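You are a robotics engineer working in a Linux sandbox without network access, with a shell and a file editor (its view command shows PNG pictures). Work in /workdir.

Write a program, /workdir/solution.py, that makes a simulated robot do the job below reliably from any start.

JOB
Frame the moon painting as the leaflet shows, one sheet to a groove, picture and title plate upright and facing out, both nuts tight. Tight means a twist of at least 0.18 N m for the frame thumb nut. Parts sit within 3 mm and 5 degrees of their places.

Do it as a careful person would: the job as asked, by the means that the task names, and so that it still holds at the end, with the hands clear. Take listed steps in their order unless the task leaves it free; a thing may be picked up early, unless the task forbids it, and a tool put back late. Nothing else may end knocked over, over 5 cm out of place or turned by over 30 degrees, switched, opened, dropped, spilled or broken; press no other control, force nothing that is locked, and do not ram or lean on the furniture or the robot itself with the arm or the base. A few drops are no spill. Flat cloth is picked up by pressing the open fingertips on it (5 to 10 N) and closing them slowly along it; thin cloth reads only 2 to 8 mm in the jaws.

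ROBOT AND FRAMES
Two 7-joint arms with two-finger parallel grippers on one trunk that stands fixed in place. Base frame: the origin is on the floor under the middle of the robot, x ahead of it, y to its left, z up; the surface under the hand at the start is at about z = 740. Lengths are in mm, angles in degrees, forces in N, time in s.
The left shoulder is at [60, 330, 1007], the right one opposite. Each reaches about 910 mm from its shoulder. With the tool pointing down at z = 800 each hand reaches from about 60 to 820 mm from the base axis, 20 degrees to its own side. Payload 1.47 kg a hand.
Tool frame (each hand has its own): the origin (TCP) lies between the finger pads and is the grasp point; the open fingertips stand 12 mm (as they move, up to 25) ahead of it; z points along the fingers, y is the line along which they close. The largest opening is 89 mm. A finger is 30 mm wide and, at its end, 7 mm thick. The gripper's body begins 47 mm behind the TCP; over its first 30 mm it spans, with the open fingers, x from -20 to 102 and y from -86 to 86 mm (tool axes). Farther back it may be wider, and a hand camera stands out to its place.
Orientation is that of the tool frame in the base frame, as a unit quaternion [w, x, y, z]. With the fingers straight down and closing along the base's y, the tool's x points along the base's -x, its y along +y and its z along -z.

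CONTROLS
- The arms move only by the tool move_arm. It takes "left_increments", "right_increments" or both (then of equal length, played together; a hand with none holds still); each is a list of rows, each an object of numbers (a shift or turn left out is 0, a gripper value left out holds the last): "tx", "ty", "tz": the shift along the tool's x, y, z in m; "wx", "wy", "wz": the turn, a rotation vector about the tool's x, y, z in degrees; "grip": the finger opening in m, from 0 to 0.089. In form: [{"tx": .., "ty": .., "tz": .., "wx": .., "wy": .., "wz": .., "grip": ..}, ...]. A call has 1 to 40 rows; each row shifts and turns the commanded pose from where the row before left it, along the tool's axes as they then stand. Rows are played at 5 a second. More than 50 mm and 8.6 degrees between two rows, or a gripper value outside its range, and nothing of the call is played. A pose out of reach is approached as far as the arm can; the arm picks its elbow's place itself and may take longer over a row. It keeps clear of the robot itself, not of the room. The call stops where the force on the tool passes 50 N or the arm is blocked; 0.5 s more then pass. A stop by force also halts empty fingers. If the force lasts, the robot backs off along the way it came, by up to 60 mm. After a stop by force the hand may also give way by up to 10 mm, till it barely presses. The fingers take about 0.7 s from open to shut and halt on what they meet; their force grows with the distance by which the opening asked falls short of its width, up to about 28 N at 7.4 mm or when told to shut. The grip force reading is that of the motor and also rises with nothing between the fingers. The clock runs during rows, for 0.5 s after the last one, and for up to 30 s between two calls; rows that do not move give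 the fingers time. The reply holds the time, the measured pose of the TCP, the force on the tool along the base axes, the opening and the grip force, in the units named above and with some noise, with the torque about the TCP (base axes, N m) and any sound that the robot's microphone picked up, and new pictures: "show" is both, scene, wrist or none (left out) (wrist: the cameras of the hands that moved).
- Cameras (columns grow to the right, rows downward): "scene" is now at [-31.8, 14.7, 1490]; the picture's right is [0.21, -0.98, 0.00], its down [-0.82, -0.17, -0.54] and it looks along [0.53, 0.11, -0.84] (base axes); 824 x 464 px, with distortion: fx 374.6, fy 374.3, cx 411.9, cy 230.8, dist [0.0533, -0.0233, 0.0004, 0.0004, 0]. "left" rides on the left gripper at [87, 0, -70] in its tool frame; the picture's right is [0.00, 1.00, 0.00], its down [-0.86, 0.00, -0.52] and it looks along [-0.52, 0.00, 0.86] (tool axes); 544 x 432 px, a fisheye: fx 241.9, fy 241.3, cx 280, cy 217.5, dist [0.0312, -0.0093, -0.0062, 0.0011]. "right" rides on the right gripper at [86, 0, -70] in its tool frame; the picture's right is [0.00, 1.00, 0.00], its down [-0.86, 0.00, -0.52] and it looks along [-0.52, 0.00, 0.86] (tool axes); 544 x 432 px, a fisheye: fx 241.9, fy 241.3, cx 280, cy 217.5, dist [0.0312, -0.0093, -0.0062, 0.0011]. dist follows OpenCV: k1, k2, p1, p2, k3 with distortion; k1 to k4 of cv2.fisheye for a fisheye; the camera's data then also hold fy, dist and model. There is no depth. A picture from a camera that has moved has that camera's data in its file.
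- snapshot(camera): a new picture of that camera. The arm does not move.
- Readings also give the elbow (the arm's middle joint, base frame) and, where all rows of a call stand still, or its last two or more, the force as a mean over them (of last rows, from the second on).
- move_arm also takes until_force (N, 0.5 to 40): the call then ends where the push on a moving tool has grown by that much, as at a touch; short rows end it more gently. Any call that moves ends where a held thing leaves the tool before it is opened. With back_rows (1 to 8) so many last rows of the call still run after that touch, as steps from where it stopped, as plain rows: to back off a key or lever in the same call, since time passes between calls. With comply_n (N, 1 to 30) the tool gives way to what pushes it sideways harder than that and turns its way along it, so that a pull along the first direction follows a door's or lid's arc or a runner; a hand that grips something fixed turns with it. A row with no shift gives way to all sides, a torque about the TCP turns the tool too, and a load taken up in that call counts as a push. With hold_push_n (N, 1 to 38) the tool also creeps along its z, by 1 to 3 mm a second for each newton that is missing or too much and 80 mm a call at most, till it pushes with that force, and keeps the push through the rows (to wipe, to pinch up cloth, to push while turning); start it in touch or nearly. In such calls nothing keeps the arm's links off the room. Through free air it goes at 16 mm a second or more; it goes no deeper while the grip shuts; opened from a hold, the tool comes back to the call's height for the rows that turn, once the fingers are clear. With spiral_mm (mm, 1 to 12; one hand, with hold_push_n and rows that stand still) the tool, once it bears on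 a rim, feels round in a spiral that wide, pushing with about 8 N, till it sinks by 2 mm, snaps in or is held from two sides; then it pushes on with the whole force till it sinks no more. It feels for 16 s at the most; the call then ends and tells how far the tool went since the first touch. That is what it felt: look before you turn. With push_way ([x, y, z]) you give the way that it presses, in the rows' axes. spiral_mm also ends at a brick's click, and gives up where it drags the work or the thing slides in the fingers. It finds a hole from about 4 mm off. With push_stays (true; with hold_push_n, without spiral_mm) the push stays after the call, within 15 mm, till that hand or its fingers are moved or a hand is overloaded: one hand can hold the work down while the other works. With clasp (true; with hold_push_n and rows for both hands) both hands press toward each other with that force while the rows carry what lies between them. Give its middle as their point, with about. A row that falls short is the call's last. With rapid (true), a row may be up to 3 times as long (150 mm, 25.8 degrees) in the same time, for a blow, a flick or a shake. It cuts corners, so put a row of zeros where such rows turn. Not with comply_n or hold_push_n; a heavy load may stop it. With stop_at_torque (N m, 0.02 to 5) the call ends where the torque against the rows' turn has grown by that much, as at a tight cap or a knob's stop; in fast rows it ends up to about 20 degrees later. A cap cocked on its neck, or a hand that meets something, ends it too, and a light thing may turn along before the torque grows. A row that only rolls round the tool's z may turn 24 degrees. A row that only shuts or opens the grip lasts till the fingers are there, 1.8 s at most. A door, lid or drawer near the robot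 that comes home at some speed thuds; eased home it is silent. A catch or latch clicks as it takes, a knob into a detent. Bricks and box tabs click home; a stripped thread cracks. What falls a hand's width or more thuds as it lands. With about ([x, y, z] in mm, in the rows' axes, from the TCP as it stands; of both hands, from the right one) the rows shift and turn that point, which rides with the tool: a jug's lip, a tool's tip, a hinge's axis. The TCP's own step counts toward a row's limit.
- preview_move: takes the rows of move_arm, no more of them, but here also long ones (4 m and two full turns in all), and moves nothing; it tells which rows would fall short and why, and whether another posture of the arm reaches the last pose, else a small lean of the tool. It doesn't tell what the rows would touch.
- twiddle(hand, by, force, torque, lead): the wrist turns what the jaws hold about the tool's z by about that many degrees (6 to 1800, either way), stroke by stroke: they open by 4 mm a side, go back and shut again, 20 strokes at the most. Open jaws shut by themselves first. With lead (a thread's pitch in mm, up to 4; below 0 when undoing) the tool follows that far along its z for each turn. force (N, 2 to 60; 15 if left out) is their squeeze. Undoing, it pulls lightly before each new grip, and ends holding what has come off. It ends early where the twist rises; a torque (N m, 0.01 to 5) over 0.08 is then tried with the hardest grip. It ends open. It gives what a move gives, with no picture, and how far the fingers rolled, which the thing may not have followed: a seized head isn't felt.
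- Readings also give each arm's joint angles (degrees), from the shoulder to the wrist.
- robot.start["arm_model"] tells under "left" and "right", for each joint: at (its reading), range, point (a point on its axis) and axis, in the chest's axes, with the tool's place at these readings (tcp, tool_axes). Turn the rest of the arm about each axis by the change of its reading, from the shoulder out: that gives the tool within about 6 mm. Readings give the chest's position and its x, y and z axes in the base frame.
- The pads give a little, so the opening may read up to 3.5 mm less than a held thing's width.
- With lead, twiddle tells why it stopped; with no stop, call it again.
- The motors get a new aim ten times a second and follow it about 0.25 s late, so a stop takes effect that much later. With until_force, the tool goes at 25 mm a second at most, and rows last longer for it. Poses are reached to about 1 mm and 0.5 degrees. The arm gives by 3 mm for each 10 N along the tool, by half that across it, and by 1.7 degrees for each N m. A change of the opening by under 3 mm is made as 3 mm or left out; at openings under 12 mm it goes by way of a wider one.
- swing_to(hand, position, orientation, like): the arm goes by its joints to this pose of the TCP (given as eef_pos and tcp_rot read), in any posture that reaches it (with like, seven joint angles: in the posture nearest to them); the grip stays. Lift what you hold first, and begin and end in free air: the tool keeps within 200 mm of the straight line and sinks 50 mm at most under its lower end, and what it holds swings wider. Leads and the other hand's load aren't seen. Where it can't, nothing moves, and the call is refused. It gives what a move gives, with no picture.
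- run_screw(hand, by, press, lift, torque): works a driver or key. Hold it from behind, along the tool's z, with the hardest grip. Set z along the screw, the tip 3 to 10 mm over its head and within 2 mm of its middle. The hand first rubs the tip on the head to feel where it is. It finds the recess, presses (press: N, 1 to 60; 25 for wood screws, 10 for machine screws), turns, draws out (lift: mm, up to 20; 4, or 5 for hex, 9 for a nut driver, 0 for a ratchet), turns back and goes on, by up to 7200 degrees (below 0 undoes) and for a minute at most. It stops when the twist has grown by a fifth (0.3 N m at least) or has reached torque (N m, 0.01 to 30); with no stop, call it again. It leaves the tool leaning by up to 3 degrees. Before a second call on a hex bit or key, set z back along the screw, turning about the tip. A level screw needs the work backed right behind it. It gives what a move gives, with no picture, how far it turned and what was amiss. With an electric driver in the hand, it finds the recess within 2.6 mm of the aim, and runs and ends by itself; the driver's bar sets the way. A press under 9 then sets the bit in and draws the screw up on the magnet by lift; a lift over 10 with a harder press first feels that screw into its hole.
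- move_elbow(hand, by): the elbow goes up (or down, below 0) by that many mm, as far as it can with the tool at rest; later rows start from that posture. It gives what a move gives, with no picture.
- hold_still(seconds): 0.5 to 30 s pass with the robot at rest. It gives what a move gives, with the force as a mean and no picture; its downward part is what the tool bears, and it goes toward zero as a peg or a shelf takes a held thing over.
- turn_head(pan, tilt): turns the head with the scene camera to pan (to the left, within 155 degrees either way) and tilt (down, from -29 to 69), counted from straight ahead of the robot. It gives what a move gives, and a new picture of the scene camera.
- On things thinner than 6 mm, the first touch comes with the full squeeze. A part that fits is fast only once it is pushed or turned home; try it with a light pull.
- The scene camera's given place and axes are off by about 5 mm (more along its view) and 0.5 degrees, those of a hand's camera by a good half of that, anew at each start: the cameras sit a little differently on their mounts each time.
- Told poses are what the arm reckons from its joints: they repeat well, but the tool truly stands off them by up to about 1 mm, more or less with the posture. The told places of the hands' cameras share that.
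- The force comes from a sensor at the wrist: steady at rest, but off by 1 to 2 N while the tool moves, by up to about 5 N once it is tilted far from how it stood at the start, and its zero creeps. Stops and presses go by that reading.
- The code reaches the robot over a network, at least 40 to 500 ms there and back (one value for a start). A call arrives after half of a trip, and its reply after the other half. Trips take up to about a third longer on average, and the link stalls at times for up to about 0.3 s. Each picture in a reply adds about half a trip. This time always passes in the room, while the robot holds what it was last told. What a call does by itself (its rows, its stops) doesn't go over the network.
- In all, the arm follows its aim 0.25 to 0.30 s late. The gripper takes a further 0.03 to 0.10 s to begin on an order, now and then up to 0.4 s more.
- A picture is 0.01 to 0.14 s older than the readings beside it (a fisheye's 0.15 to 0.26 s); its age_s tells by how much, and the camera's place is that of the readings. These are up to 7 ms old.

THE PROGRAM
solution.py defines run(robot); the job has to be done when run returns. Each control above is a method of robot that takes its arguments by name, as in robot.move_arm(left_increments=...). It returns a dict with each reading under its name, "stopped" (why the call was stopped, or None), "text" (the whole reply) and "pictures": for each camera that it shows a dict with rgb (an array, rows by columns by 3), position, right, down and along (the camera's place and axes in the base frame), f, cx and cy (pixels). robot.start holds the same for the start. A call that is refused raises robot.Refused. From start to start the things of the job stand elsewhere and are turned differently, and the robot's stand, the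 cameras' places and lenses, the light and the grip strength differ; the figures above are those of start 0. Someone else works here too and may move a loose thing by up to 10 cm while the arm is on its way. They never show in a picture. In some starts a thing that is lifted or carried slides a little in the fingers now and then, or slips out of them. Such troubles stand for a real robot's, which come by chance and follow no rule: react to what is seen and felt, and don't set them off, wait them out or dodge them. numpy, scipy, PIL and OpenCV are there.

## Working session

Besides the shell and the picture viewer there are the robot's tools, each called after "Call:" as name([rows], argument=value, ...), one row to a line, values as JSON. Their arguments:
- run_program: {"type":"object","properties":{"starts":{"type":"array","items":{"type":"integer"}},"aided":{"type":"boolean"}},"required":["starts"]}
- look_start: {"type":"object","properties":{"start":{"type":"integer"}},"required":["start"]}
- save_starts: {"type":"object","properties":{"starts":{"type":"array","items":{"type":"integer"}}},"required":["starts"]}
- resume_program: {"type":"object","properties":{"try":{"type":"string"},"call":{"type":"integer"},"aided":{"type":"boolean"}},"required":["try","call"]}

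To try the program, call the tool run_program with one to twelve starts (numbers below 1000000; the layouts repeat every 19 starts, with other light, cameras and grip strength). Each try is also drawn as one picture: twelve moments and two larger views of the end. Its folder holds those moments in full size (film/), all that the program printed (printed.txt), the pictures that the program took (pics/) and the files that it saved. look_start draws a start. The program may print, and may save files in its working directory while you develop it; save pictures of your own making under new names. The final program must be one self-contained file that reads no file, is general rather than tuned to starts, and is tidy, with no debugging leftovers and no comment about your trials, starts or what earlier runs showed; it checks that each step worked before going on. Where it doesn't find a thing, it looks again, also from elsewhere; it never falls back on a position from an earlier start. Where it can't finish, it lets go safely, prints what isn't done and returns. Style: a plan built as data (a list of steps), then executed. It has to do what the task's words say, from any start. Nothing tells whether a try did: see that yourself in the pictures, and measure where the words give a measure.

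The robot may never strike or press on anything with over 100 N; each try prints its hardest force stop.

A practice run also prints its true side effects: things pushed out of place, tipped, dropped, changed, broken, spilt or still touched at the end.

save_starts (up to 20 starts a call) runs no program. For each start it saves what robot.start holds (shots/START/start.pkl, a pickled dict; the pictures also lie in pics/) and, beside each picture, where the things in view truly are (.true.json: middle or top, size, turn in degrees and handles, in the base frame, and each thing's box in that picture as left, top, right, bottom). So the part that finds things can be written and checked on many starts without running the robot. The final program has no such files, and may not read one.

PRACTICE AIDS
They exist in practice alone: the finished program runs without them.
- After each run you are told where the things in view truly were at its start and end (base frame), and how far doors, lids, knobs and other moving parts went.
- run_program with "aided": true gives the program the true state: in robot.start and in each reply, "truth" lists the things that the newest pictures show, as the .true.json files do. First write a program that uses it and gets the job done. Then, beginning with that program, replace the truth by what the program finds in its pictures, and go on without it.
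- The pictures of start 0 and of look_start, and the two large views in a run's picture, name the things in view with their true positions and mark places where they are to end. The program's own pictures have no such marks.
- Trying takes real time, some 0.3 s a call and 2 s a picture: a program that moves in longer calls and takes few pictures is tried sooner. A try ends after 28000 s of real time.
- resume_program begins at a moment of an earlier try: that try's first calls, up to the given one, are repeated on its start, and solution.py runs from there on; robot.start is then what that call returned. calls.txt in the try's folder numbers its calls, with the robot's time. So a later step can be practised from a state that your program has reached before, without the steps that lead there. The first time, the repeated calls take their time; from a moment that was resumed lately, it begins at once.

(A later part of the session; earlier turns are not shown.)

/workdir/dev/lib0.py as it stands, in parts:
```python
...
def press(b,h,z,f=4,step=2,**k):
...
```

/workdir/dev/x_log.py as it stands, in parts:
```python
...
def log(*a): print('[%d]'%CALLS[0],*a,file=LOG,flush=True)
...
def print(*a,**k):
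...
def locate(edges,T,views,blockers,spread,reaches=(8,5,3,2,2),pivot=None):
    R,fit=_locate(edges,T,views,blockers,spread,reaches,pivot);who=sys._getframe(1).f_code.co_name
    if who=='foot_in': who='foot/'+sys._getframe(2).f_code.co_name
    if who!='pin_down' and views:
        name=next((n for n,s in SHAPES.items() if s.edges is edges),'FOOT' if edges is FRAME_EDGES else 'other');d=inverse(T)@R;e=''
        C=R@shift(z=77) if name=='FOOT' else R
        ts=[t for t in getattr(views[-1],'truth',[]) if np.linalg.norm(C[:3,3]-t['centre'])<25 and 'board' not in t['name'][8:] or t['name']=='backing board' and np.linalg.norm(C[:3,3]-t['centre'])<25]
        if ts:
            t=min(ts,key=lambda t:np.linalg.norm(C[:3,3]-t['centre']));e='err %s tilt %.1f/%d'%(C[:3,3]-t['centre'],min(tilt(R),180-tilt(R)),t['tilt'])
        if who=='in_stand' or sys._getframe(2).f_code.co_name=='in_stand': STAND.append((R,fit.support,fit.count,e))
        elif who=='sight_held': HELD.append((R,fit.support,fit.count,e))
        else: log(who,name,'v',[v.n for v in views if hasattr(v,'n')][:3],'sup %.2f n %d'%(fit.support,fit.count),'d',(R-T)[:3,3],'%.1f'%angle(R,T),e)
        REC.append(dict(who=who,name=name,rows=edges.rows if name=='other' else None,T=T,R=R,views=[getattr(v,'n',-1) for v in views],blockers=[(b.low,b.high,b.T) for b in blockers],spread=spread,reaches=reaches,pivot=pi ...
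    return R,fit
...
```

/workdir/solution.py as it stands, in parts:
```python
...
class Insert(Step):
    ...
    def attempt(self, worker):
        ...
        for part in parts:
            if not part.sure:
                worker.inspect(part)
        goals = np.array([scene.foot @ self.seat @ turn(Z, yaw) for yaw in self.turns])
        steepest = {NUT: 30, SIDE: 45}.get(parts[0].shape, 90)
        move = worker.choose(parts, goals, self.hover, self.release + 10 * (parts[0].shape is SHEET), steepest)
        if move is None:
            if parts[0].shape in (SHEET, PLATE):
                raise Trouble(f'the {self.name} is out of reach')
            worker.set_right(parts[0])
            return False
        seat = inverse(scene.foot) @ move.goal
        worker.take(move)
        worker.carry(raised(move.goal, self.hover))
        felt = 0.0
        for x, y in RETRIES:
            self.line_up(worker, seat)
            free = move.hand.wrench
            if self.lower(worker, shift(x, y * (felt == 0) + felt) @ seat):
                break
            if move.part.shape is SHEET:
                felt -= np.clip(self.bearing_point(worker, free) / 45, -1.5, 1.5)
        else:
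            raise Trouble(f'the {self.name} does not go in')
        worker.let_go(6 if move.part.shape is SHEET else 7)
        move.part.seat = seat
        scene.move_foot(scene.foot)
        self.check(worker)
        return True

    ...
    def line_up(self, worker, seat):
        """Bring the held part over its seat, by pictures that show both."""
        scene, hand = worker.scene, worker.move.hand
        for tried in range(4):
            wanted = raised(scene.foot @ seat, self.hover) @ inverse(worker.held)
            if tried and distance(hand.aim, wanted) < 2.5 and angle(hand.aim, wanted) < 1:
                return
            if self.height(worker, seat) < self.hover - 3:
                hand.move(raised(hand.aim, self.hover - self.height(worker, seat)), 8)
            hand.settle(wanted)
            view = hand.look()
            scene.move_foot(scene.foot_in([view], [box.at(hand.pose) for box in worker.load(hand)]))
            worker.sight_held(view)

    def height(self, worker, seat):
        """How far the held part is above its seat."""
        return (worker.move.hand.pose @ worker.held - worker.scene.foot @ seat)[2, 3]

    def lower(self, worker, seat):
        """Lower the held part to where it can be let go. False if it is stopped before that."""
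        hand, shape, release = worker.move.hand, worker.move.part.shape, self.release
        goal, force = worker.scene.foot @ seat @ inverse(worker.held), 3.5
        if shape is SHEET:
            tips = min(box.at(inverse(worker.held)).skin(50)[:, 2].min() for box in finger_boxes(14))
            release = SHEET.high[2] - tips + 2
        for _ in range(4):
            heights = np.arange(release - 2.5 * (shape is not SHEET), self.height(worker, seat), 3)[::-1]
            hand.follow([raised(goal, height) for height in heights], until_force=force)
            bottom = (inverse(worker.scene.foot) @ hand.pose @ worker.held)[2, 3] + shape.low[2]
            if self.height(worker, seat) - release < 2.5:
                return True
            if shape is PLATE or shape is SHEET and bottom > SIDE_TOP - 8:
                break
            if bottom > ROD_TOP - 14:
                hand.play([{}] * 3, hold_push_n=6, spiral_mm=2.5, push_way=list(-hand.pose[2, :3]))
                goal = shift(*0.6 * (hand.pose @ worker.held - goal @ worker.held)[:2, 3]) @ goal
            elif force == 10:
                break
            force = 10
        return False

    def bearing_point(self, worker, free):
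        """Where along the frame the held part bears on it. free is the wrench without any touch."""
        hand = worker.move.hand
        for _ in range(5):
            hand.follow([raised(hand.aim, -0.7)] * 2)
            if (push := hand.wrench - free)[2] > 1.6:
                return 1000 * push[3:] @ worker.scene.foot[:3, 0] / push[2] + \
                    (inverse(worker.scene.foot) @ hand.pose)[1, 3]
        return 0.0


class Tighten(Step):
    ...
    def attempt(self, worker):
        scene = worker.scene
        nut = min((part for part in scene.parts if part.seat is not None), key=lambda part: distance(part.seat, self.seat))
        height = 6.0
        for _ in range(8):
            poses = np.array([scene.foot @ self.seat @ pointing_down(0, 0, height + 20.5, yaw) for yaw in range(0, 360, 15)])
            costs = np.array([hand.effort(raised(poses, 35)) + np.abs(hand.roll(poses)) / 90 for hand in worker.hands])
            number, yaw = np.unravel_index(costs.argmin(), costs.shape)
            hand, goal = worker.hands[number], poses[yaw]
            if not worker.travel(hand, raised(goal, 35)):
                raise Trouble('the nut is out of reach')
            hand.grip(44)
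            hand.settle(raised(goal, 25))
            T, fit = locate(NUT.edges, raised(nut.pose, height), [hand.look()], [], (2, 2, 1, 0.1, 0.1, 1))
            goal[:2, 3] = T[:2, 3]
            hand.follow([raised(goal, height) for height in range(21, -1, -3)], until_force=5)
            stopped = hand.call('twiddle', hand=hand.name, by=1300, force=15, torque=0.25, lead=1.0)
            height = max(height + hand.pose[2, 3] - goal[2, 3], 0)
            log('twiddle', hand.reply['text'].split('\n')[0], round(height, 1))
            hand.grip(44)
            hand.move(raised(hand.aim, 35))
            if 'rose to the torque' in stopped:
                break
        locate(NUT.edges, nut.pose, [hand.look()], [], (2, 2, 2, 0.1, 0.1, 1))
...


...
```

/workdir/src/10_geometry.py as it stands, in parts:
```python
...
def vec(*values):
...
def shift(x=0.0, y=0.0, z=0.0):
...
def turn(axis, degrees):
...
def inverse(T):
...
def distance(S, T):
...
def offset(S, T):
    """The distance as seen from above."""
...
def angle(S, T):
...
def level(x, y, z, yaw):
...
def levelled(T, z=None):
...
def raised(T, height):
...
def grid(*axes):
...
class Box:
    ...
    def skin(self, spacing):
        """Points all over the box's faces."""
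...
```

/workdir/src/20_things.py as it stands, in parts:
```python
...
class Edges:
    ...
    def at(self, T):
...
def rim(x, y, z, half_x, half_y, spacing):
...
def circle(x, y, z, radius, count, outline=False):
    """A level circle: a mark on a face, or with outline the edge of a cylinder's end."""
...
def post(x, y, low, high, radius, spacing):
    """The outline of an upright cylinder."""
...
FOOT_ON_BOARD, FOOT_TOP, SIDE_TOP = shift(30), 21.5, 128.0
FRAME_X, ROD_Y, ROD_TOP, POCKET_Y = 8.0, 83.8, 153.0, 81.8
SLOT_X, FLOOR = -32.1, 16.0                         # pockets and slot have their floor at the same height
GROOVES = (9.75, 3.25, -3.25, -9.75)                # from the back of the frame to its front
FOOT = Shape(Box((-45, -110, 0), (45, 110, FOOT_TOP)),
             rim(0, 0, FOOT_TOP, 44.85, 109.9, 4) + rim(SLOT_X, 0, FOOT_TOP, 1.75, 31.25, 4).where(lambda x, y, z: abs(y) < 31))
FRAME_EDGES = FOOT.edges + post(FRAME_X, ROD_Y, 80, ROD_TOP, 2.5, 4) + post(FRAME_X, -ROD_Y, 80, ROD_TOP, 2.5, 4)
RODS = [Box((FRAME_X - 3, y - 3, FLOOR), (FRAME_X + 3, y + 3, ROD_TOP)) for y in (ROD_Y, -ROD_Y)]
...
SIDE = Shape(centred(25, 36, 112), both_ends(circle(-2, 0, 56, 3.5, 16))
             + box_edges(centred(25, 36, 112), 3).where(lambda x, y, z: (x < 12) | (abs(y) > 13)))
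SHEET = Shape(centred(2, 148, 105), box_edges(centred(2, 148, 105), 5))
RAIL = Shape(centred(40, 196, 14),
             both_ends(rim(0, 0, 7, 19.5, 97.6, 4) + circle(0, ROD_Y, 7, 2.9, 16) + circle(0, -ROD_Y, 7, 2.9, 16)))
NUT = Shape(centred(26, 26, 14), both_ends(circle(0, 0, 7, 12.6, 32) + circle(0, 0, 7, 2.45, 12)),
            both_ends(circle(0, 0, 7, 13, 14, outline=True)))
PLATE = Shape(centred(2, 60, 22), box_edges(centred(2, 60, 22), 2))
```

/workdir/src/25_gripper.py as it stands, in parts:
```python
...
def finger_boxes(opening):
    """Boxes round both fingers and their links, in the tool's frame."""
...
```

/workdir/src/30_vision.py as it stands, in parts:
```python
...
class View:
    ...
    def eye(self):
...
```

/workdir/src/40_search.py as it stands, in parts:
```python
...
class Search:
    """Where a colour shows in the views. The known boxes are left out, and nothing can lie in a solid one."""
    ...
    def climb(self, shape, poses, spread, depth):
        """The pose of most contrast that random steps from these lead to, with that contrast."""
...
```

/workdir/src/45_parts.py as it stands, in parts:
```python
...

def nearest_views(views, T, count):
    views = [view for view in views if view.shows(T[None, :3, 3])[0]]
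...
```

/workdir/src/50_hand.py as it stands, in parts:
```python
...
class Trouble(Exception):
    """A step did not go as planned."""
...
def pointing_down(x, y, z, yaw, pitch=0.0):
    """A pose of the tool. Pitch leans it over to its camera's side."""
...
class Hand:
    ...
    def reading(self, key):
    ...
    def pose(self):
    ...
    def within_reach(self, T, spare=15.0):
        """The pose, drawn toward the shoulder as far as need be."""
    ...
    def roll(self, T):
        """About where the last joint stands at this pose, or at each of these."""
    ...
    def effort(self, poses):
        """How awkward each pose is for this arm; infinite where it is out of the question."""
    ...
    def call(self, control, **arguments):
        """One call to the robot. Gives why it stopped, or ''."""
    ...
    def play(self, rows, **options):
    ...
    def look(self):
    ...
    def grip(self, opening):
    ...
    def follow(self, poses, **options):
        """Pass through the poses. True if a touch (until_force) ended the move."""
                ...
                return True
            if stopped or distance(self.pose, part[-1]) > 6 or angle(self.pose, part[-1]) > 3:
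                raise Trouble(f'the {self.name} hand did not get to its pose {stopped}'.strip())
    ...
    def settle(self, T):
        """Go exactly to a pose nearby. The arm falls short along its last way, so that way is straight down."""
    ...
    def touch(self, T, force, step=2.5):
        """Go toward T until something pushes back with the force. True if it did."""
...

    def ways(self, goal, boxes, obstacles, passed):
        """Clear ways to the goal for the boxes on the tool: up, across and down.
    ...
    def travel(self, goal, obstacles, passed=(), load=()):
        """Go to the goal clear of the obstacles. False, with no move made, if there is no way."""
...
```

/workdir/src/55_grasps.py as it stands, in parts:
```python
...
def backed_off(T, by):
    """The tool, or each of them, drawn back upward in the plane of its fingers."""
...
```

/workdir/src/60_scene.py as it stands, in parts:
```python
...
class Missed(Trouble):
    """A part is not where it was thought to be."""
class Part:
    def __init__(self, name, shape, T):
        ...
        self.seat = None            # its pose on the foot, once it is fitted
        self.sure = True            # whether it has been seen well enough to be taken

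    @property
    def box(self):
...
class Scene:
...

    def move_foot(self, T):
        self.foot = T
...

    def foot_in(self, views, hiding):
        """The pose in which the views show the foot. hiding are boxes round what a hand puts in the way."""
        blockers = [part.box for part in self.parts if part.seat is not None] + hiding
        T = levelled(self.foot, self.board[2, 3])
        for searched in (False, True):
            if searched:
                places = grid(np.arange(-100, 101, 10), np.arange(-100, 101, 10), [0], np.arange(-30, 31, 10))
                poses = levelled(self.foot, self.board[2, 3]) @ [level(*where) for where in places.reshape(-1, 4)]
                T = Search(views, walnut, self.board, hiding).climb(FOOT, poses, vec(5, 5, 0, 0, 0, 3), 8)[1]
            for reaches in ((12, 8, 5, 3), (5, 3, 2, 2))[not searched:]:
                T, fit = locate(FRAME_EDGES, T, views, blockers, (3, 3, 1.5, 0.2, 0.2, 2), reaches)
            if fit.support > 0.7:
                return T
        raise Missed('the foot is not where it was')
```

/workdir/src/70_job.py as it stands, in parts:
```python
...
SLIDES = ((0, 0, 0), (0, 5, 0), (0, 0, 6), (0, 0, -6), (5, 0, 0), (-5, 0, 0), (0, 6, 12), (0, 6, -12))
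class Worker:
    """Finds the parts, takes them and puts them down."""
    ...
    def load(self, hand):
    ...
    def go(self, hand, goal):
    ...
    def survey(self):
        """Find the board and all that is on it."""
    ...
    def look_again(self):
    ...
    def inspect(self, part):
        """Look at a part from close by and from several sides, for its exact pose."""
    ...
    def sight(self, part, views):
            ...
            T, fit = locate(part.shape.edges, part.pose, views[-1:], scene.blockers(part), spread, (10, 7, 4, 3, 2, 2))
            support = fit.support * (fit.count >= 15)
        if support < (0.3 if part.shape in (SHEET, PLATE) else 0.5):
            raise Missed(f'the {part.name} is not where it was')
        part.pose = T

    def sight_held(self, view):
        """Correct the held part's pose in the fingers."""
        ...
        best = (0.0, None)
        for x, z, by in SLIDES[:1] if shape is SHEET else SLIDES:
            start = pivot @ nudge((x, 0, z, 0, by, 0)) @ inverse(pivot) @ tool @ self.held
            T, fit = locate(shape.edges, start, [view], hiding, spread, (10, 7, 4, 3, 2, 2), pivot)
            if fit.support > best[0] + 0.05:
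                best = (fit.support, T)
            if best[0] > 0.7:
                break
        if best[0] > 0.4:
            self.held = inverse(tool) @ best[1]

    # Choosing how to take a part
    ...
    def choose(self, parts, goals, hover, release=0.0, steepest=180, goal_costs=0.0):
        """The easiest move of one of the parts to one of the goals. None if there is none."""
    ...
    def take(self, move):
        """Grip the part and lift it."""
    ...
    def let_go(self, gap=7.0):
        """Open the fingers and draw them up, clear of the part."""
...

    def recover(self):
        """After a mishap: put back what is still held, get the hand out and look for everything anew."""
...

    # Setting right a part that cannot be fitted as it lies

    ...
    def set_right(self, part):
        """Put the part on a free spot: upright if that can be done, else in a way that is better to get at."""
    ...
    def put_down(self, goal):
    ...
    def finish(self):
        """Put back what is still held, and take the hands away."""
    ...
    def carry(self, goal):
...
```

```bash
cd /workdir && python3 - <<'EOF'
def sub(p,*pairs):
    s=open(p).read()
    for a,b in pairs:
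        assert a in s,(p,a)
        s=s.replace(a,b)
    open(p,'w').write(s)
sub('src/20_things.py',
 ("rim(0, 0, 7, 19.5, 97.6, 4)","rim(0, 0, 7, 19.9, 97.9, 4)"),
 ("circle(0, 0, 7, 12.6, 32)","circle(0, 0, 7, 12.5, 32)"),
 ("FRAME_EDGES = FOOT.edges + post(FRAME_X, ROD_Y, 80, ROD_TOP, 2.5, 4) + post(FRAME_X, -ROD_Y, 80, ROD_TOP, 2.5, 4)",
  "FRAME_EDGES = sum((post(FRAME_X, y, 80, ROD_TOP, 2.5, 3) for y in (ROD_Y, -ROD_Y)), FOOT.edges)"))
sub('src/45_parts.py',
 ("def nearest_views(",'''def at_height(T, z, eye):
    """The pose slid along the line of sight to a height. One view tells a small thing's distance poorly."""
    return pose(T[:3, :3], eye + (T[:3, 3] - eye) * (z - eye[2]) / (T[2, 3] - eye[2]))


def nearest_views('''))
sub('src/50_hand.py',
 ("distance(self.pose, part[-1]) > 6 or angle(self.pose, part[-1]) > 3","distance(self.pose, part[-1]) > 12 or angle(self.pose, part[-1]) > 4"),
 ("    def ways(self",'''    def press(self, force, **options):
        """Sink straight down until the tool bears with the force."""
        self.play([{}] * 3, hold_push_n=force, push_way=list(-self.pose[2, :3]), **options)

    def ways(self'''))
s=open('src/60_scene.py').read()
a=s.index("    def foot_in(self")
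s=s[:a]+'''    def foot_in(self, views, hiding):
        """The pose in which the views show the foot. hiding are boxes round what a hand puts in the way."""
        fitted = [part for part in self.parts if part.seat is not None]
        edges = sum((RAIL.edges.at(part.seat) for part in fitted if part.shape is RAIL), FRAME_EDGES)
        T = levelled(self.foot, self.board[2, 3])
        for searched in (False, True):
            if searched:
                places = grid(np.arange(-100, 101, 10), np.arange(-100, 101, 10), [0], np.arange(-30, 31, 10))
                poses = levelled(self.foot, self.board[2, 3]) @ [level(*where) for where in places.reshape(-1, 4)]
                T = Search(views, walnut, self.board, hiding).climb(FOOT, poses, vec(5, 5, 0, 0, 0, 3), 8)[1]
            for reaches in ((12, 8, 5, 3), (5, 3, 2, 2))[not searched:]:
                blockers = [part.shape.at(raised(T @ part.seat, -1.5)) for part in fitted] + hiding
                T, fit = locate(edges, T, views, blockers, (3, 3, 0.5, 0.1, 0.1, 2), reaches)
            if fit.support > 0.6 and fit.count > 30:
                return T
        raise Missed('the foot is not where it was')


'''
s=s.replace('''    def move_foot(self''','''    def fitted(self, seat):
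        """The part that sits on this seat, or None."""
        return next((part for part in self.parts if part.seat is not None and offset(part.seat, seat) < 2
                     and abs((part.seat - seat)[2, 3]) < 7), None)

    def move_foot(self''')
open('src/60_scene.py','w').write(s)
sub('src/70_job.py',
 ("            support = fit.support * (fit.count >= 15)\n","""            support = fit.support * (fit.count >= 15)
            if part.shape is NUT:
                T = at_height(T, part.pose[2, 3], views[-1].eye)
"""),
 ("""        if best[0] > 0.4:
            self.held = inverse(tool) @ best[1]
""","""        support, T = best
        if support > 0.4:
            self.held = inverse(tool) @ (at_height(T, (tool @ self.held)[2, 3], view.eye) if shape is NUT else T)
"""),
 ("SLIDES[:1] if shape is SHEET else SLIDES","SLIDES[:1] if shape in (SHEET, NUT) else SLIDES"),
 ("if fit.support > best[0] + 0.05:","if fit.support > best[0] + 0.15:"),
 ("if best[0] > 0.7:","if best[0] > 0.65:"))
s=open('src/70_job.py').read()
a=s.index("    def recover(self");b=s.index("    # Setting right")
s=s[:a]+'''    def withdraw(self, hand):
        """Take an empty hand up and out of whatever it has been at."""
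        rise = self.scene.board[2, 3] + 230 - hand.pose[2, 3]
        if rise > 0:
            if hand.reading('grip_force') > 5:
                hand.grip(min(hand.opening + 14, 89))
            hand.move(hand.within_reach(backed_off(hand.aim, rise), 3), 15)

    def recover(self):
        """After a mishap: put back what is still held, get the hands out and look for everything anew."""
        if self.held is not None:
            self.put_down(self.origin)
        for hand in self.hands:
            self.withdraw(hand)
        self.look_again()

'''+s[b:]
open('src/70_job.py','w').write(s)
EOF
cat > src/80_steps.py <<'EOF'
# ---------------------------------------------------------------- the steps

# Shifts of the aim from one try to the next, across the frame and along it.
RETRIES = ((0, 0), (0, 0), (0.9, 0), (-0.9, 0), (0, 1.2), (0, -1.2), (1.5, 0), (-1.5, 0))
THREAD = 6.0                        # how far a nut has to be screwed down


class Insert:
    """A step: lower a part onto its seat on the foot.

    hover is the height over the seat at which it is lined up. aside is how far behind that the hand has to be
    for its camera to see the frame past the part.
    """

    def __init__(self, title, name, seat, hover, turns=(0,), aside=0.0):
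        self.title, self.name, self.seat = title, name, seat
        self.hover, self.turns, self.aside = hover, turns, aside

    def is_done(self, scene):
        return scene.fitted(self.seat) is not None

    def attempt(self, worker):
        scene = worker.scene
        parts = scene.free(self.name)
        for part in parts:
            if not part.sure:
                worker.inspect(part)
        shape, goals = parts[0].shape, np.array([scene.foot @ self.seat @ turn(Z, yaw) for yaw in self.turns])
        move = worker.choose(parts, goals, self.hover, 24 * (shape is SHEET), {NUT: 30, SIDE: 45}.get(shape, 90))
        if move is None:
            if shape in (SHEET, PLATE):
                raise Trouble(f'the {self.name} is out of reach')
            worker.set_right(parts[0])
            return
        seat = inverse(scene.foot) @ move.goal
        worker.take(move)
        worker.carry(raised(scene.foot @ shift(self.aside) @ seat, self.hover))
        felt = 0.0
        for x, y in RETRIES:
            self.line_up(worker, seat)
            free = move.hand.wrench
            if self.lower(worker, shift(x, y * (felt == 0) + felt) @ seat):
                break
            if shape is SHEET:
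                felt -= np.clip(self.bearing_point(worker, free) / 50, -1.4, 1.4)
        else:
            raise Trouble(f'the {self.name} does not go in')
        worker.let_go(6 if shape is SHEET else 7)
        move.part.seat = seat
        scene.move_foot(scene.foot)
        self.check(worker)

    def check(self, worker):
        scene, hand, part = worker.scene, worker.move.hand, worker.move.part
        view = hand.look()
        scene.move_foot(scene.foot_in([view], []))
        locate(part.shape.edges, part.pose, [view], scene.blockers(part), (2, 2, 2, 1, 1, 1))

    def line_up(self, worker, seat):
        """Bring the held part over its seat, by pictures that show both."""
        scene, hand = worker.scene, worker.move.hand
        if self.height(worker, seat) < self.hover - 3:
            hand.move(raised(hand.aim, self.hover - self.height(worker, seat)), 8)
        for tried in range(4):
            wanted = raised(scene.foot @ shift(self.aside) @ seat, self.hover) @ inverse(worker.held)
            if tried and distance(hand.aim, wanted) < 2.5 and angle(hand.aim, wanted) < 1:
                break
            hand.settle(wanted)
            view = hand.look()
            scene.move_foot(scene.foot_in([view], [box.at(hand.pose) for box in worker.load(hand)]))
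            worker.sight_held(view)
        if self.aside:
            hand.settle(raised(scene.foot @ seat, self.hover) @ inverse(worker.held))

    def height(self, worker, seat):
        """How far the held part is above its seat."""
        return (worker.move.hand.pose @ worker.held - worker.scene.foot @ seat)[2, 3]

    def lower(self, worker, seat):
        """Lower the held part to where it can be let go. False if it is stopped before that."""
        hand, shape = worker.move.hand, worker.move.part.shape
        goal, force = worker.scene.foot @ seat @ inverse(worker.held), 3.5
        release, slack = 0.0, 4.0 if shape is RAIL else 2.5
        if shape is SHEET:
            tips = min(box.at(inverse(worker.held)).skin(50)[:, 2].min() for box in finger_boxes(14))
            release = SHEET.high[2] - tips + 2
        for _ in range(4):
            heights = np.arange(release - 2.5 * (shape is not SHEET), self.height(worker, seat), 3)[::-1]
            hand.follow([raised(goal, height) for height in heights], until_force=force)
            height = self.height(worker, seat)
            if height - release < slack:
                return True
            bottom = seat[2, 3] + height + shape.low[2]
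            if shape is PLATE or shape is SHEET and bottom > SIDE_TOP - 8:
                break
            if bottom > ROD_TOP - 14:
                hand.press(8)
                if self.height(worker, seat) > height - 1.5:
                    hand.press(6, spiral_mm=2.5)
                if self.height(worker, seat) < slack:
                    return True
                goal = shift(*0.6 * (hand.pose @ worker.held - goal @ worker.held)[:2, 3]) @ goal
            elif force == 10:
                break
            force = 10
        return False

    def bearing_point(self, worker, free):
        """Where along the frame the held part bears on it. free is the wrench without any touch."""
        hand = worker.move.hand
        for _ in range(5):
            hand.follow([raised(hand.aim, -0.7)] * 2)
            if (push := hand.wrench - free)[2] > 1.6:
                return 1000 * push[3:] @ worker.scene.foot[:3, 0] / push[2] + \
                    (inverse(worker.scene.foot) @ hand.pose)[1, 3]
        return 0.0


class Tighten:
    """A step: screw down the nut that sits on a rod."""

    def __init__(self, title, seat):
        self.title, self.seat = title, seat

    def is_done(self, scene):
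        return scene.fitted(self.seat).tight

    def attempt(self, worker):
        scene, nut = worker.scene, worker.scene.fitted(self.seat)
        poses = np.array([levelled(nut.pose) @ pointing_down(0, 0, 20.5, yaw) for yaw in range(0, 360, 15)])
        costs = np.array([hand.effort(raised(poses, 35)) + np.abs(hand.roll(poses)) / 90 for hand in worker.hands])
        number, yaw = np.unravel_index(costs.argmin(), costs.shape)
        hand, goal = worker.hands[number], poses[yaw]
        if not worker.travel(hand, raised(goal, 35)):
            raise Trouble('the nut is out of reach')
        hand.grip(44)
        hand.settle(raised(goal, 20))
        view = hand.look()
        scene.move_foot(scene.foot_in([view], []))
        T, fit = locate(NUT.edges, nut.pose, [view], [], (2, 2, 2, 0.1, 0.1, 1))
        if fit.support < 0.5:
            nut.seat = None
            raise Missed('the nut is not on its rod')
        goal[:2, 3] = at_height(T, nut.pose[2, 3], view.eye)[:2, 3]
        hand.follow([raised(goal, height) for height in range(18, -1, -3)], until_force=5)
        for _ in range(5):
            stopped = hand.call('twiddle', hand=hand.name, by=1300, force=15, torque=0.25, lead=1.0)
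            log('twiddle', hand.reply['text'].replace('\n', ' | ')[-330:])
            if stopped:
                break
        nut.seat = raised(nut.seat, self.seat[2, 3] - nut.seat[2, 3])
        hand.grip(44)
        hand.move(raised(hand.aim, 35))
        view = hand.look()
        scene.move_foot(scene.foot_in([view], []))
        locate(NUT.edges, nut.pose, [view], [], (0.1, 0.1, 3, 0.1, 0.1, 1))
        nut.tight = 'rose to the torque' in stopped


EOF
cat > src/90_plan.py <<'EOF'
# ---------------------------------------------------------------- the plan

NUT_SEATS = [shift(FRAME_X, y, SIDE_TOP + 14 + 7) for y in (ROD_Y, -ROD_Y)]

PLAN = [
    Insert('left side', 'side', level(FRAME_X, POCKET_Y, FLOOR + 56, -90), hover=145),
    Insert('right side', 'side', level(FRAME_X, -POCKET_Y, FLOOR + 56, 90), hover=145),
    *[Insert(name, name, shift(FRAME_X + x, 0, FOOT_TOP + 52.5), hover=115)
      for name, x in zip(('backing board', 'painting', 'mount', 'pane'), GROOVES)],
    Insert('top rail', 'rail', shift(FRAME_X, 0, SIDE_TOP + 7), hover=35, turns=(0, 180), aside=55),
    Insert('left nut', 'nut', raised(NUT_SEATS[0], THREAD), hover=16, turns=range(0, 360, 15)),
    Tighten('left nut tight', NUT_SEATS[0]),
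    Insert('right nut', 'nut', raised(NUT_SEATS[1], THREAD), hover=16, turns=range(0, 360, 15)),
    Tighten('right nut tight', NUT_SEATS[1]),
    Insert('title plate', 'plate', shift(SLOT_X, 0, FLOOR + 11), hover=16),
]


def execute(plan, worker):
    """Work at the first step that is not done, until none is left."""
    attempts = dict.fromkeys(plan, 0)
    while step := next((step for step in plan if not step.is_done(worker.scene)), None):
        attempts[step] += 1
        if attempts[step] > 6:
            raise Trouble(f'the step "{step.title}" keeps failing')
        try:
            step.attempt(worker)
        except Trouble as trouble:
            print(f'{step.title}: {trouble}; looking again.')
            if isinstance(trouble, Slipped):
                worker.held = None
            worker.recover()


def run(robot):
    worker = Worker(robot)
    try:
        worker.survey()
        execute(PLAN, worker)
    except Trouble as trouble:
        left = itertools.dropwhile(lambda step: worker.scene and step.is_done(worker.scene), PLAN)
        print(f'Stopped: {trouble}. Not done: {", ".join(step.title for step in left)}.')
    worker.finish()
EOF
python3 - <<'EOF'
p='/workdir/src/60_scene.py';s=open(p).read()
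s=s.replace("""        self.sure = True            # whether it has been seen well enough to be taken
""","""        self.sure = True            # whether it has been seen well enough to be taken
        self.tight = False
""")
open(p,'w').write(s)
p='/workdir/dev/x_log.py';s=open(p).read()
s=s.replace("'FOOT' if edges is FRAME_EDGES else 'other')","'FOOT' if who.startswith('foot') else 'other')")
s=s.replace("rows=edges.rows if name=='other' else None","rows=edges.rows if name in('other','FOOT') and edges is not FRAME_EDGES else None")
open(p,'w').write(s)
EOF
dev/build.sh dev/x_log.py
```

```text
1738 solution.py
```

Call:
run_program(starts=[38,39,40,42,43,44,46,50,53,54], aided=true)

```text
start 38: the program ran to its end; ended at 1158 s after 398 calls; force stops 0; side effects: none; picture: runs/030_start38/film.png
truly, at the start (base frame, mm): frame foot middle [422.0, 89.0, 829.0], turned -89.0 degrees; grooved frame side middle [595.0, 52.0, 791.0], turned 90.0 degrees; grooved frame side middle [597.0, -87.0, 789.0], turned 1.0 degrees; backing board middle [445.0, 379.0, 808.0], turned -89.0 degrees; moon painting middle [353.0, -202.0, 808.0], turned -89.0 degrees; window mount middle [345.0, 378.0, 808.0], turned -89.0 degrees; acrylic pane middle [458.0, -201.0, 808.0], turned -89.0 degrees; frame top rail middle [283.0, 79.0, 759.0], turned 92.0 degrees; title plate middle [279.0, -103.0, 767.0], turned -89.0 degrees; frame thumb nut middle [318.0, 220.0, 759.0], turned 105.0 degrees; frame thumb nut middle [487.0, -101.0, 759.0], turned 19.0 degrees; picture frame board middle [392.0, 88.0, 757.0], turned -89.0 degrees; picture frame leaflet middle [710.0, 122.0, 873.0], turned -93.0 degrees
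truly, at the end (base frame, mm): frame foot middle [422.0, 89.0, 829.0], turned -89.0 degrees; grooved frame side middle [429.0, 171.0, 824.0], turned -89.0 degrees; grooved frame side middle [431.0, 8.0, 824.0], turned 91.0 degrees; moon painting middle [433.0, 90.0, 826.0], turned -90.0 degrees; window mount middle [427.0, 89.0, 826.0], turned -89.0 degrees; acrylic pane middle [420.0, 89.0, 826.0], turned -90.0 degrees; frame top rail middle [430.0, 89.0, 887.0], turned 91.0 degrees; title plate middle [389.0, 89.0, 779.0], turned -89.0 degrees; frame thumb nut middle [429.0, 173.0, 901.0], turned 8.0 degrees; frame thumb nut middle [431.0, 6.0, 901.0], turned 86.0 degrees

start 39: the program ran to its end; ended at 386 s after 211 calls; force stops 0; side effects: none; picture: runs/030_start39/film.png
truly, at the start (base frame, mm): frame foot middle [570.0, 110.0, 829.0], turned -92.0 degrees; grooved frame side middle [397.0, 174.0, 808.0], turned 112.0 degrees; grooved frame side middle [400.0, 85.0, 808.0], turned 5.0 degrees; backing board middle [605.0, 399.0, 808.0], turned -92.0 degrees; moon painting middle [489.0, -178.0, 808.0], turned -92.0 degrees; window mount middle [505.0, 402.0, 808.0], turned -92.0 degrees; acrylic pane middle [595.0, -180.0, 808.0], turned -92.0 degrees; frame top rail middle [455.0, 113.0, 759.0], turned -92.0 degrees; title plate middle [420.0, -76.0, 767.0], turned -92.0 degrees; frame thumb nut middle [570.0, 280.0, 759.0], turned 95.0 degrees; frame thumb nut middle [478.0, -33.0, 759.0], turned -145.0 degrees; picture frame board middle [540.0, 111.0, 757.0], turned -92.0 degrees; picture frame leaflet middle [846.0, 138.0, 873.0], turned -90.0 degrees
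truly, at the end (base frame, mm): frame foot middle [568.0, 114.0, 829.0], turned -94.0 degrees; grooved frame side middle [581.0, 194.0, 824.0], turned -93.0 degrees; grooved frame side middle [571.0, 31.0, 824.0], turned 86.0 degrees; backing board middle [586.0, 112.0, 826.0], turned -94.0 degrees; moon painting middle [542.0, -179.0, 777.0], turned -92.0 degrees; window mount middle [504.0, 402.0, 808.0], turned -92.0 degrees; acrylic pane middle [598.0, -181.0, 808.0], turned -92.0 degrees; frame top rail middle [455.0, 113.0, 759.0], turned -92.0 degrees; title plate middle [420.0, -76.0, 767.0], turned -92.0 degrees; frame thumb nut middle [570.0, 280.0, 759.0], turned 95.0 degrees; frame thumb nut middle [478.0, -33.0, 759.0], turned -145.0 degrees; picture frame board middle [540.0, 111.0, 757.0], turned -92.0 degrees
right side: it slipped out of the left hand; looking again.
painting: there is no way to carry the painting; looking again.
Stopped: the left hand did not get to its pose. Not done: painting, mount, pane, top rail, left nut, left nut tight, right nut, right nut tight, title plate.
The hands could not be cleared: the left hand did not get to its pose.

start 40: the program ran to its end; ended at 1522 s after 719 calls; force stops 0; side effects: none; picture: runs/030_start40/film.png
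truly, at the start (base frame, mm): frame foot middle [464.0, 81.0, 829.0], turned -91.0 degrees; grooved frame side middle [653.0, -74.0, 788.0], turned 175.0 degrees; grooved frame side middle [437.0, -93.0, 808.0], turned 142.0 degrees; backing board middle [495.0, 371.0, 808.0], turned -91.0 degrees; moon painting middle [387.0, -208.0, 808.0], turned -91.0 degrees; window mount middle [395.0, 372.0, 808.0], turned -91.0 degrees; acrylic pane middle [492.0, -209.0, 808.0], turned -91.0 degrees; frame top rail middle [349.0, 83.0, 759.0], turned -91.0 degrees; title plate middle [316.0, -107.0, 767.0], turned -91.0 degrees; frame thumb nut middle [449.0, 223.0, 759.0], turned -109.0 degrees; frame thumb nut middle [574.0, 10.0, 759.0], turned 177.0 degrees; picture frame board middle [434.0, 82.0, 757.0], turned -91.0 degrees; picture frame leaflet middle [782.0, 74.0, 873.0], turned -99.0 degrees
truly, at the end (base frame, mm): frame foot middle [464.0, 81.0, 829.0], turned -91.0 degrees; grooved frame side middle [471.0, -1.0, 824.0], turned 89.0 degrees; grooved frame side middle [473.0, 162.0, 824.0], turned -90.0 degrees; backing board middle [482.0, 80.0, 826.0], turned -91.0 degrees; moon painting middle [440.0, -207.0, 777.0], turned -91.0 degrees; window mount middle [394.0, 372.0, 808.0], turned -91.0 degrees; acrylic pane middle [495.0, -209.0, 808.0], turned -91.0 degrees; frame top rail middle [349.0, 83.0, 759.0], turned -91.0 degrees; title plate middle [316.0, -107.0, 767.0], turned -91.0 degrees; frame thumb nut middle [449.0, 223.0, 759.0], turned -109.0 degrees; frame thumb nut middle [574.0, 10.0, 759.0], turned 177.0 degrees
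left side: the side is not where it was; looking again.
left side: the side is not where it was; looking again.
left side: the side is not where it was; looking again.
left side: the side is not where it was; looking again.
painting: it slipped out of the left hand; looking again.
painting: the painting is not where it was; looking again.
painting: the painting is not where it was; looking again.
painting: the painting is not where it was; looking again.
painting: the painting is not where it was; looking again.
painting: the painting is not where it was; looking again.
Stopped: the step "painting" keeps failing. Not done: painting, mount, pane, top rail, left nut, left nut tight, right nut, right nut tight, title plate.

start 42: the program ran to its end; ended at 1955 s after 724 calls; force stops 0; side effects: none; picture: runs/030_start42/film.png
truly, at the start (base frame, mm): frame foot middle [465.0, 110.0, 829.0], turned -90.0 degrees; grooved frame side middle [563.0, 323.0, 808.0], turned 174.0 degrees; grooved frame side middle [499.0, -65.0, 808.0], turned 6.0 degrees; backing board middle [492.0, 400.0, 808.0], turned -90.0 degrees; moon painting middle [392.0, -180.0, 808.0], turned -90.0 degrees; window mount middle [392.0, 400.0, 808.0], turned -90.0 degrees; acrylic pane middle [497.0, -180.0, 808.0], turned -90.0 degrees; frame top rail middle [370.0, 76.0, 759.0], turned -94.0 degrees; title plate middle [320.0, -80.0, 767.0], turned -90.0 degrees; frame thumb nut middle [414.0, 284.0, 759.0], turned -105.0 degrees; frame thumb nut middle [263.0, -30.0, 749.0], turned -72.0 degrees; picture frame board middle [435.0, 110.0, 757.0], turned -90.0 degrees; picture frame leaflet middle [795.0, 113.0, 873.0], turned -106.0 degrees
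truly, at the end (base frame, mm): frame foot middle [466.0, 112.0, 829.0], turned -90.0 degrees; grooved frame side middle [474.0, 193.0, 824.0], turned -90.0 degrees; grooved frame side middle [473.0, 31.0, 824.0], turned 90.0 degrees; moon painting middle [477.0, 113.0, 826.0], turned -90.0 degrees; window mount middle [470.0, 113.0, 826.0], turned -90.0 degrees; acrylic pane middle [463.0, 113.0, 826.0], turned -90.0 degrees; frame top rail middle [474.0, 112.0, 887.0], turned -90.0 degrees; title plate middle [330.0, -76.0, 762.0], turned -90.0 degrees; frame thumb nut middle [474.0, 195.0, 901.0], turned 154.0 degrees; frame thumb nut middle [474.0, 28.0, 901.0], turned -103.0 degrees
right nut: it slipped out of the right hand; looking again.
title plate: the plate does not go in; looking again.
title plate: the plate is not where it was; looking again.
title plate: the plate is not where it was; looking again.
title plate: the plate is not where it was; looking again.
title plate: the plate is not where it was; looking again.
title plate: the plate is not where it was; looking again.
Stopped: the step "title plate" keeps failing. Not done: title plate.

start 43: the program ran to its end; ended at 1100 s after 448 calls; force stops 0; side effects: none; picture: runs/030_start43/film.png
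truly, at the start (base frame, mm): frame foot middle [456.0, 88.0, 829.0], turned -90.0 degrees; grooved frame side middle [299.0, 312.0, 808.0], turned 98.0 degrees; grooved frame side middle [576.0, 124.0, 808.0], turned 85.0 degrees; backing board middle [485.0, 378.0, 808.0], turned -90.0 degrees; moon painting middle [380.0, -201.0, 808.0], turned -90.0 degrees; window mount middle [385.0, 379.0, 808.0], turned -90.0 degrees; acrylic pane middle [486.0, -202.0, 808.0], turned -90.0 degrees; frame top rail middle [341.0, 89.0, 759.0], turned -90.0 degrees; title plate middle [309.0, -101.0, 767.0], turned -90.0 degrees; frame thumb nut middle [364.0, 235.0, 759.0], turned -34.0 degrees; frame thumb nut middle [258.0, 76.0, 753.0], turned -34.0 degrees; picture frame board middle [426.0, 88.0, 757.0], turned -90.0 degrees
truly, at the end (base frame, mm): frame foot middle [456.0, 88.0, 829.0], turned -90.0 degrees; grooved frame side middle [464.0, 169.0, 824.0], turned -90.0 degrees; grooved frame side middle [463.0, 6.0, 824.0], turned 90.0 degrees; moon painting middle [466.0, 89.0, 826.0], turned -91.0 degrees; window mount middle [461.0, 88.0, 826.0], turned -91.0 degrees; acrylic pane middle [454.0, 87.0, 826.0], turned -91.0 degrees; frame top rail middle [463.0, 87.0, 887.0], turned -90.0 degrees; title plate middle [423.0, 89.0, 779.0], turned -91.0 degrees; frame thumb nut middle [464.0, 171.0, 901.0], turned -170.0 degrees; frame thumb nut middle [463.0, 4.0, 901.0], turned -175.0 degrees

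start 44: the program ran to its end; ended at 1634 s after 680 calls; force stops 0; side effects: none; picture: runs/030_start44/film.png
truly, at the start (base frame, mm): frame foot middle [516.0, 165.0, 829.0], turned -89.0 degrees; grooved frame side middle [624.0, 196.0, 808.0], turned 159.0 degrees; grooved frame side middle [553.0, 13.0, 808.0], turned -2.0 degrees; backing board middle [537.0, 455.0, 808.0], turned -89.0 degrees; moon painting middle [448.0, -126.0, 808.0], turned -89.0 degrees; window mount middle [437.0, 454.0, 808.0], turned -89.0 degrees; acrylic pane middle [553.0, -124.0, 808.0], turned -89.0 degrees; frame top rail middle [401.0, 163.0, 759.0], turned -89.0 degrees; title plate middle [374.0, -28.0, 767.0], turned -89.0 degrees; frame thumb nut middle [434.0, 326.0, 759.0], turned -133.0 degrees; frame thumb nut middle [656.0, 113.0, 751.0], turned 86.0 degrees; picture frame board middle [486.0, 164.0, 757.0], turned -89.0 degrees
truly, at the end (base frame, mm): frame foot middle [525.0, 169.0, 829.0], turned -84.0 degrees; grooved frame side middle [525.0, 251.0, 824.0], turned -84.0 degrees; grooved frame side middle [541.0, 89.0, 824.0], turned 96.0 degrees; moon painting middle [537.0, 170.0, 826.0], turned -84.0 degrees; window mount middle [530.0, 169.0, 826.0], turned -84.0 degrees; acrylic pane middle [523.0, 168.0, 826.0], turned -84.0 degrees; frame top rail middle [533.0, 170.0, 887.0], turned -84.0 degrees; title plate middle [374.0, -28.0, 767.0], turned -89.0 degrees; frame thumb nut middle [524.0, 253.0, 901.0], turned -4.0 degrees; frame thumb nut middle [657.0, 113.0, 751.0], turned 84.0 degrees
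left nut: the foot is not where it was; looking again.
right nut: the nut cannot be taken where it lies; looking again.
right nut: the nut cannot be taken where it lies; looking again.
right nut: the nut cannot be taken where it lies; looking again.
right nut: the nut cannot be taken where it lies; looking again.
right nut: the nut cannot be taken where it lies; looking again.
right nut: the nut cannot be taken where it lies; looking again.
Stopped: the step "right nut" keeps failing. Not done: right nut, right nut tight, title plate.

start 46: the program ran to its end; ended at 1101 s after 408 calls; force stops 0; side effects: none; picture: runs/030_start46/film.png
truly, at the start (base frame, mm): frame foot middle [412.0, 159.0, 829.0], turned -90.0 degrees; grooved frame side middle [240.0, 359.0, 808.0], turned -53.0 degrees; grooved frame side middle [598.0, 91.0, 762.0], turned -116.0 degrees; backing board middle [438.0, 449.0, 808.0], turned -90.0 degrees; moon painting middle [340.0, -131.0, 808.0], turned -90.0 degrees; window mount middle [338.0, 449.0, 808.0], turned -90.0 degrees; acrylic pane middle [445.0, -131.0, 808.0], turned -90.0 degrees; frame top rail middle [299.0, 167.0, 759.0], turned -109.0 degrees; title plate middle [267.0, -31.0, 767.0], turned -90.0 degrees; frame thumb nut middle [342.0, 315.0, 759.0], turned -112.0 degrees; frame thumb nut middle [528.0, 256.0, 759.0], turned 143.0 degrees; picture frame board middle [382.0, 159.0, 757.0], turned -90.0 degrees; picture frame leaflet middle [734.0, 172.0, 873.0], turned -80.0 degrees
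truly, at the end (base frame, mm): frame foot middle [424.0, 162.0, 829.0], turned -82.0 degrees; grooved frame side middle [421.0, 244.0, 824.0], turned -82.0 degrees; grooved frame side middle [443.0, 83.0, 824.0], turned 97.0 degrees; moon painting middle [435.0, 164.0, 826.0], turned -82.0 degrees; window mount middle [429.0, 163.0, 826.0], turned -82.0 degrees; acrylic pane middle [422.0, 162.0, 826.0], turned -82.0 degrees; frame top rail middle [432.0, 163.0, 887.0], turned -82.0 degrees; title plate middle [393.0, 158.0, 779.0], turned -82.0 degrees; frame thumb nut middle [421.0, 246.0, 901.0], turned 34.0 degrees; frame thumb nut middle [443.0, 80.0, 901.0], turned -162.0 degrees
left nut: the foot is not where it was; looking again.

start 50: the program ran to its end; ended at 819 s after 414 calls; force stops 0; side effects: none; picture: runs/030_start50/film.png
truly, at the start (base frame, mm): frame foot middle [410.0, 253.0, 829.0], turned -91.0 degrees; grooved frame side middle [238.0, 379.0, 808.0], turned -91.0 degrees; grooved frame side middle [527.0, 295.0, 808.0], turned -107.0 degrees; backing board middle [443.0, 542.0, 808.0], turned -91.0 degrees; moon painting middle [332.0, -35.0, 808.0], turned -91.0 degrees; window mount middle [343.0, 544.0, 808.0], turned -91.0 degrees; acrylic pane middle [437.0, -38.0, 808.0], turned -91.0 degrees; frame top rail middle [295.0, 255.0, 759.0], turned -91.0 degrees; title plate middle [262.0, 66.0, 767.0], turned -91.0 degrees; frame thumb nut middle [389.0, 432.0, 759.0], turned 12.0 degrees; frame thumb nut middle [517.0, 218.0, 759.0], turned 127.0 degrees; picture frame board middle [380.0, 254.0, 757.0], turned -91.0 degrees; picture frame leaflet middle [707.0, 149.0, 873.0], turned -78.0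 degrees
truly, at the end (base frame, mm): frame foot middle [411.0, 254.0, 829.0], turned -91.0 degrees; grooved frame side middle [420.0, 335.0, 824.0], turned -91.0 degrees; grooved frame side middle [418.0, 172.0, 824.0], turned 89.0 degrees; backing board middle [503.0, 540.0, 761.0], turned -91.0 degrees; moon painting middle [331.0, -35.0, 808.0], turned -91.0 degrees; window mount middle [342.0, 544.0, 808.0], turned -91.0 degrees; acrylic pane middle [438.0, -38.0, 808.0], turned -91.0 degrees; frame top rail middle [295.0, 255.0, 759.0], turned -91.0 degrees; title plate middle [262.0, 66.0, 767.0], turned -91.0 degrees; frame thumb nut middle [389.0, 433.0, 759.0], turned 12.0 degrees; frame thumb nut middle [517.0, 218.0, 759.0], turned 127.0 degrees
backing board: it slipped out of the left hand; looking again.
backing board: it slipped out of the left hand; looking again.
backing board: the backing board is not where it was; looking again.
backing board: the backing board is not where it was; looking again.
backing board: the backing board is not where it was; looking again.
backing board: the backing board is not where it was; looking again.
Stopped: the step "backing board" keeps failing. Not done: backing board, painting, mount, pane, top rail, left nut, left nut tight, right nut, right nut tight, title plate.

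start 53: the program ran to its end; ended at 1049 s after 516 calls; force stops 0; side effects: none; picture: runs/030_start53/film.png
truly, at the start (base frame, mm): frame foot middle [470.0, 101.0, 829.0], turned -88.0 degrees; grooved frame side middle [335.0, 397.0, 808.0], turned -164.0 degrees; grooved frame side middle [293.0, 10.0, 808.0], turned 100.0 degrees; backing board middle [487.0, 392.0, 808.0], turned -88.0 degrees; moon painting middle [407.0, -192.0, 808.0], turned -88.0 degrees; window mount middle [387.0, 388.0, 808.0], turned -88.0 degrees; acrylic pane middle [513.0, -188.0, 808.0], turned -88.0 degrees; frame top rail middle [350.0, 130.0, 759.0], turned 91.0 degrees; title plate middle [332.0, -94.0, 767.0], turned -88.0 degrees; frame thumb nut middle [453.0, 257.0, 759.0], turned 9.0 degrees; frame thumb nut middle [412.0, -43.0, 759.0], turned 63.0 degrees; picture frame board middle [440.0, 100.0, 757.0], turned -88.0 degrees; picture frame leaflet middle [742.0, 66.0, 873.0], turned -90.0 degrees
truly, at the end (base frame, mm): frame foot middle [471.0, 101.0, 829.0], turned -89.0 degrees; grooved frame side middle [477.0, 183.0, 824.0], turned -88.0 degrees; grooved frame side middle [480.0, 20.0, 824.0], turned 91.0 degrees; moon painting middle [481.0, 103.0, 826.0], turned -89.0 degrees; window mount middle [475.0, 102.0, 826.0], turned -89.0 degrees; acrylic pane middle [468.0, 102.0, 826.0], turned -89.0 degrees; frame top rail middle [478.0, 102.0, 887.0], turned 91.0 degrees; title plate middle [332.0, -94.0, 767.0], turned -88.0 degrees; frame thumb nut middle [453.0, 257.0, 759.0], turned 9.0 degrees; frame thumb nut middle [477.0, 185.0, 901.0], turned -140.0 degrees
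left nut tight: the foot is not where it was; looking again.
left nut tight: the foot is not where it was; looking again.
left nut tight: the foot is not where it was; looking again.
left nut tight: the foot is not where it was; looking again.
left nut tight: the foot is not where it was; looking again.
Stopped: the step "left nut tight" keeps failing. Not done: left nut tight, right nut, right nut tight, title plate.

start 54: the program ran to its end; ended at 1188 s after 445 calls; force stops 0; side effects: none; picture: runs/030_start54/film.png
truly, at the start (base frame, mm): frame foot middle [515.0, 110.0, 829.0], turned -90.0 degrees; grooved frame side middle [720.0, -72.0, 758.0], turned -97.0 degrees; grooved frame side middle [634.0, 207.0, 808.0], turned -100.0 degrees; backing board middle [542.0, 400.0, 808.0], turned -90.0 degrees; moon painting middle [442.0, -180.0, 808.0], turned -90.0 degrees; window mount middle [442.0, 400.0, 808.0], turned -90.0 degrees; acrylic pane middle [547.0, -180.0, 808.0], turned -90.0 degrees; frame top rail middle [392.0, 63.0, 759.0], turned -68.0 degrees; title plate middle [370.0, -80.0, 767.0], turned -90.0 degrees; frame thumb nut middle [376.0, 276.0, 759.0], turned 80.0 degrees; frame thumb nut middle [313.0, 215.0, 750.0], turned 16.0 degrees; picture frame board middle [485.0, 110.0, 757.0], turned -90.0 degrees; picture frame leaflet middle [780.0, 217.0, 873.0], turned -87.0 degrees
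truly, at the end (base frame, mm): frame foot middle [517.0, 111.0, 829.0], turned -90.0 degrees; grooved frame side middle [524.0, 29.0, 824.0], turned 89.0 degrees; grooved frame side middle [526.0, 192.0, 824.0], turned -90.0 degrees; backing board middle [535.0, 112.0, 826.0], turned -91.0 degrees; moon painting middle [528.0, 112.0, 826.0], turned -91.0 degrees; window mount middle [521.0, 112.0, 826.0], turned -91.0 degrees; acrylic pane middle [515.0, 112.0, 826.0], turned -90.0 degrees; frame top rail middle [525.0, 111.0, 887.0], turned -91.0 degrees; title plate middle [484.0, 111.0, 779.0], turned -91.0 degrees; frame thumb nut middle [525.0, 194.0, 901.0], turned 115.0 degrees; frame thumb nut middle [524.0, 27.0, 901.0], turned 52.0 degrees
```

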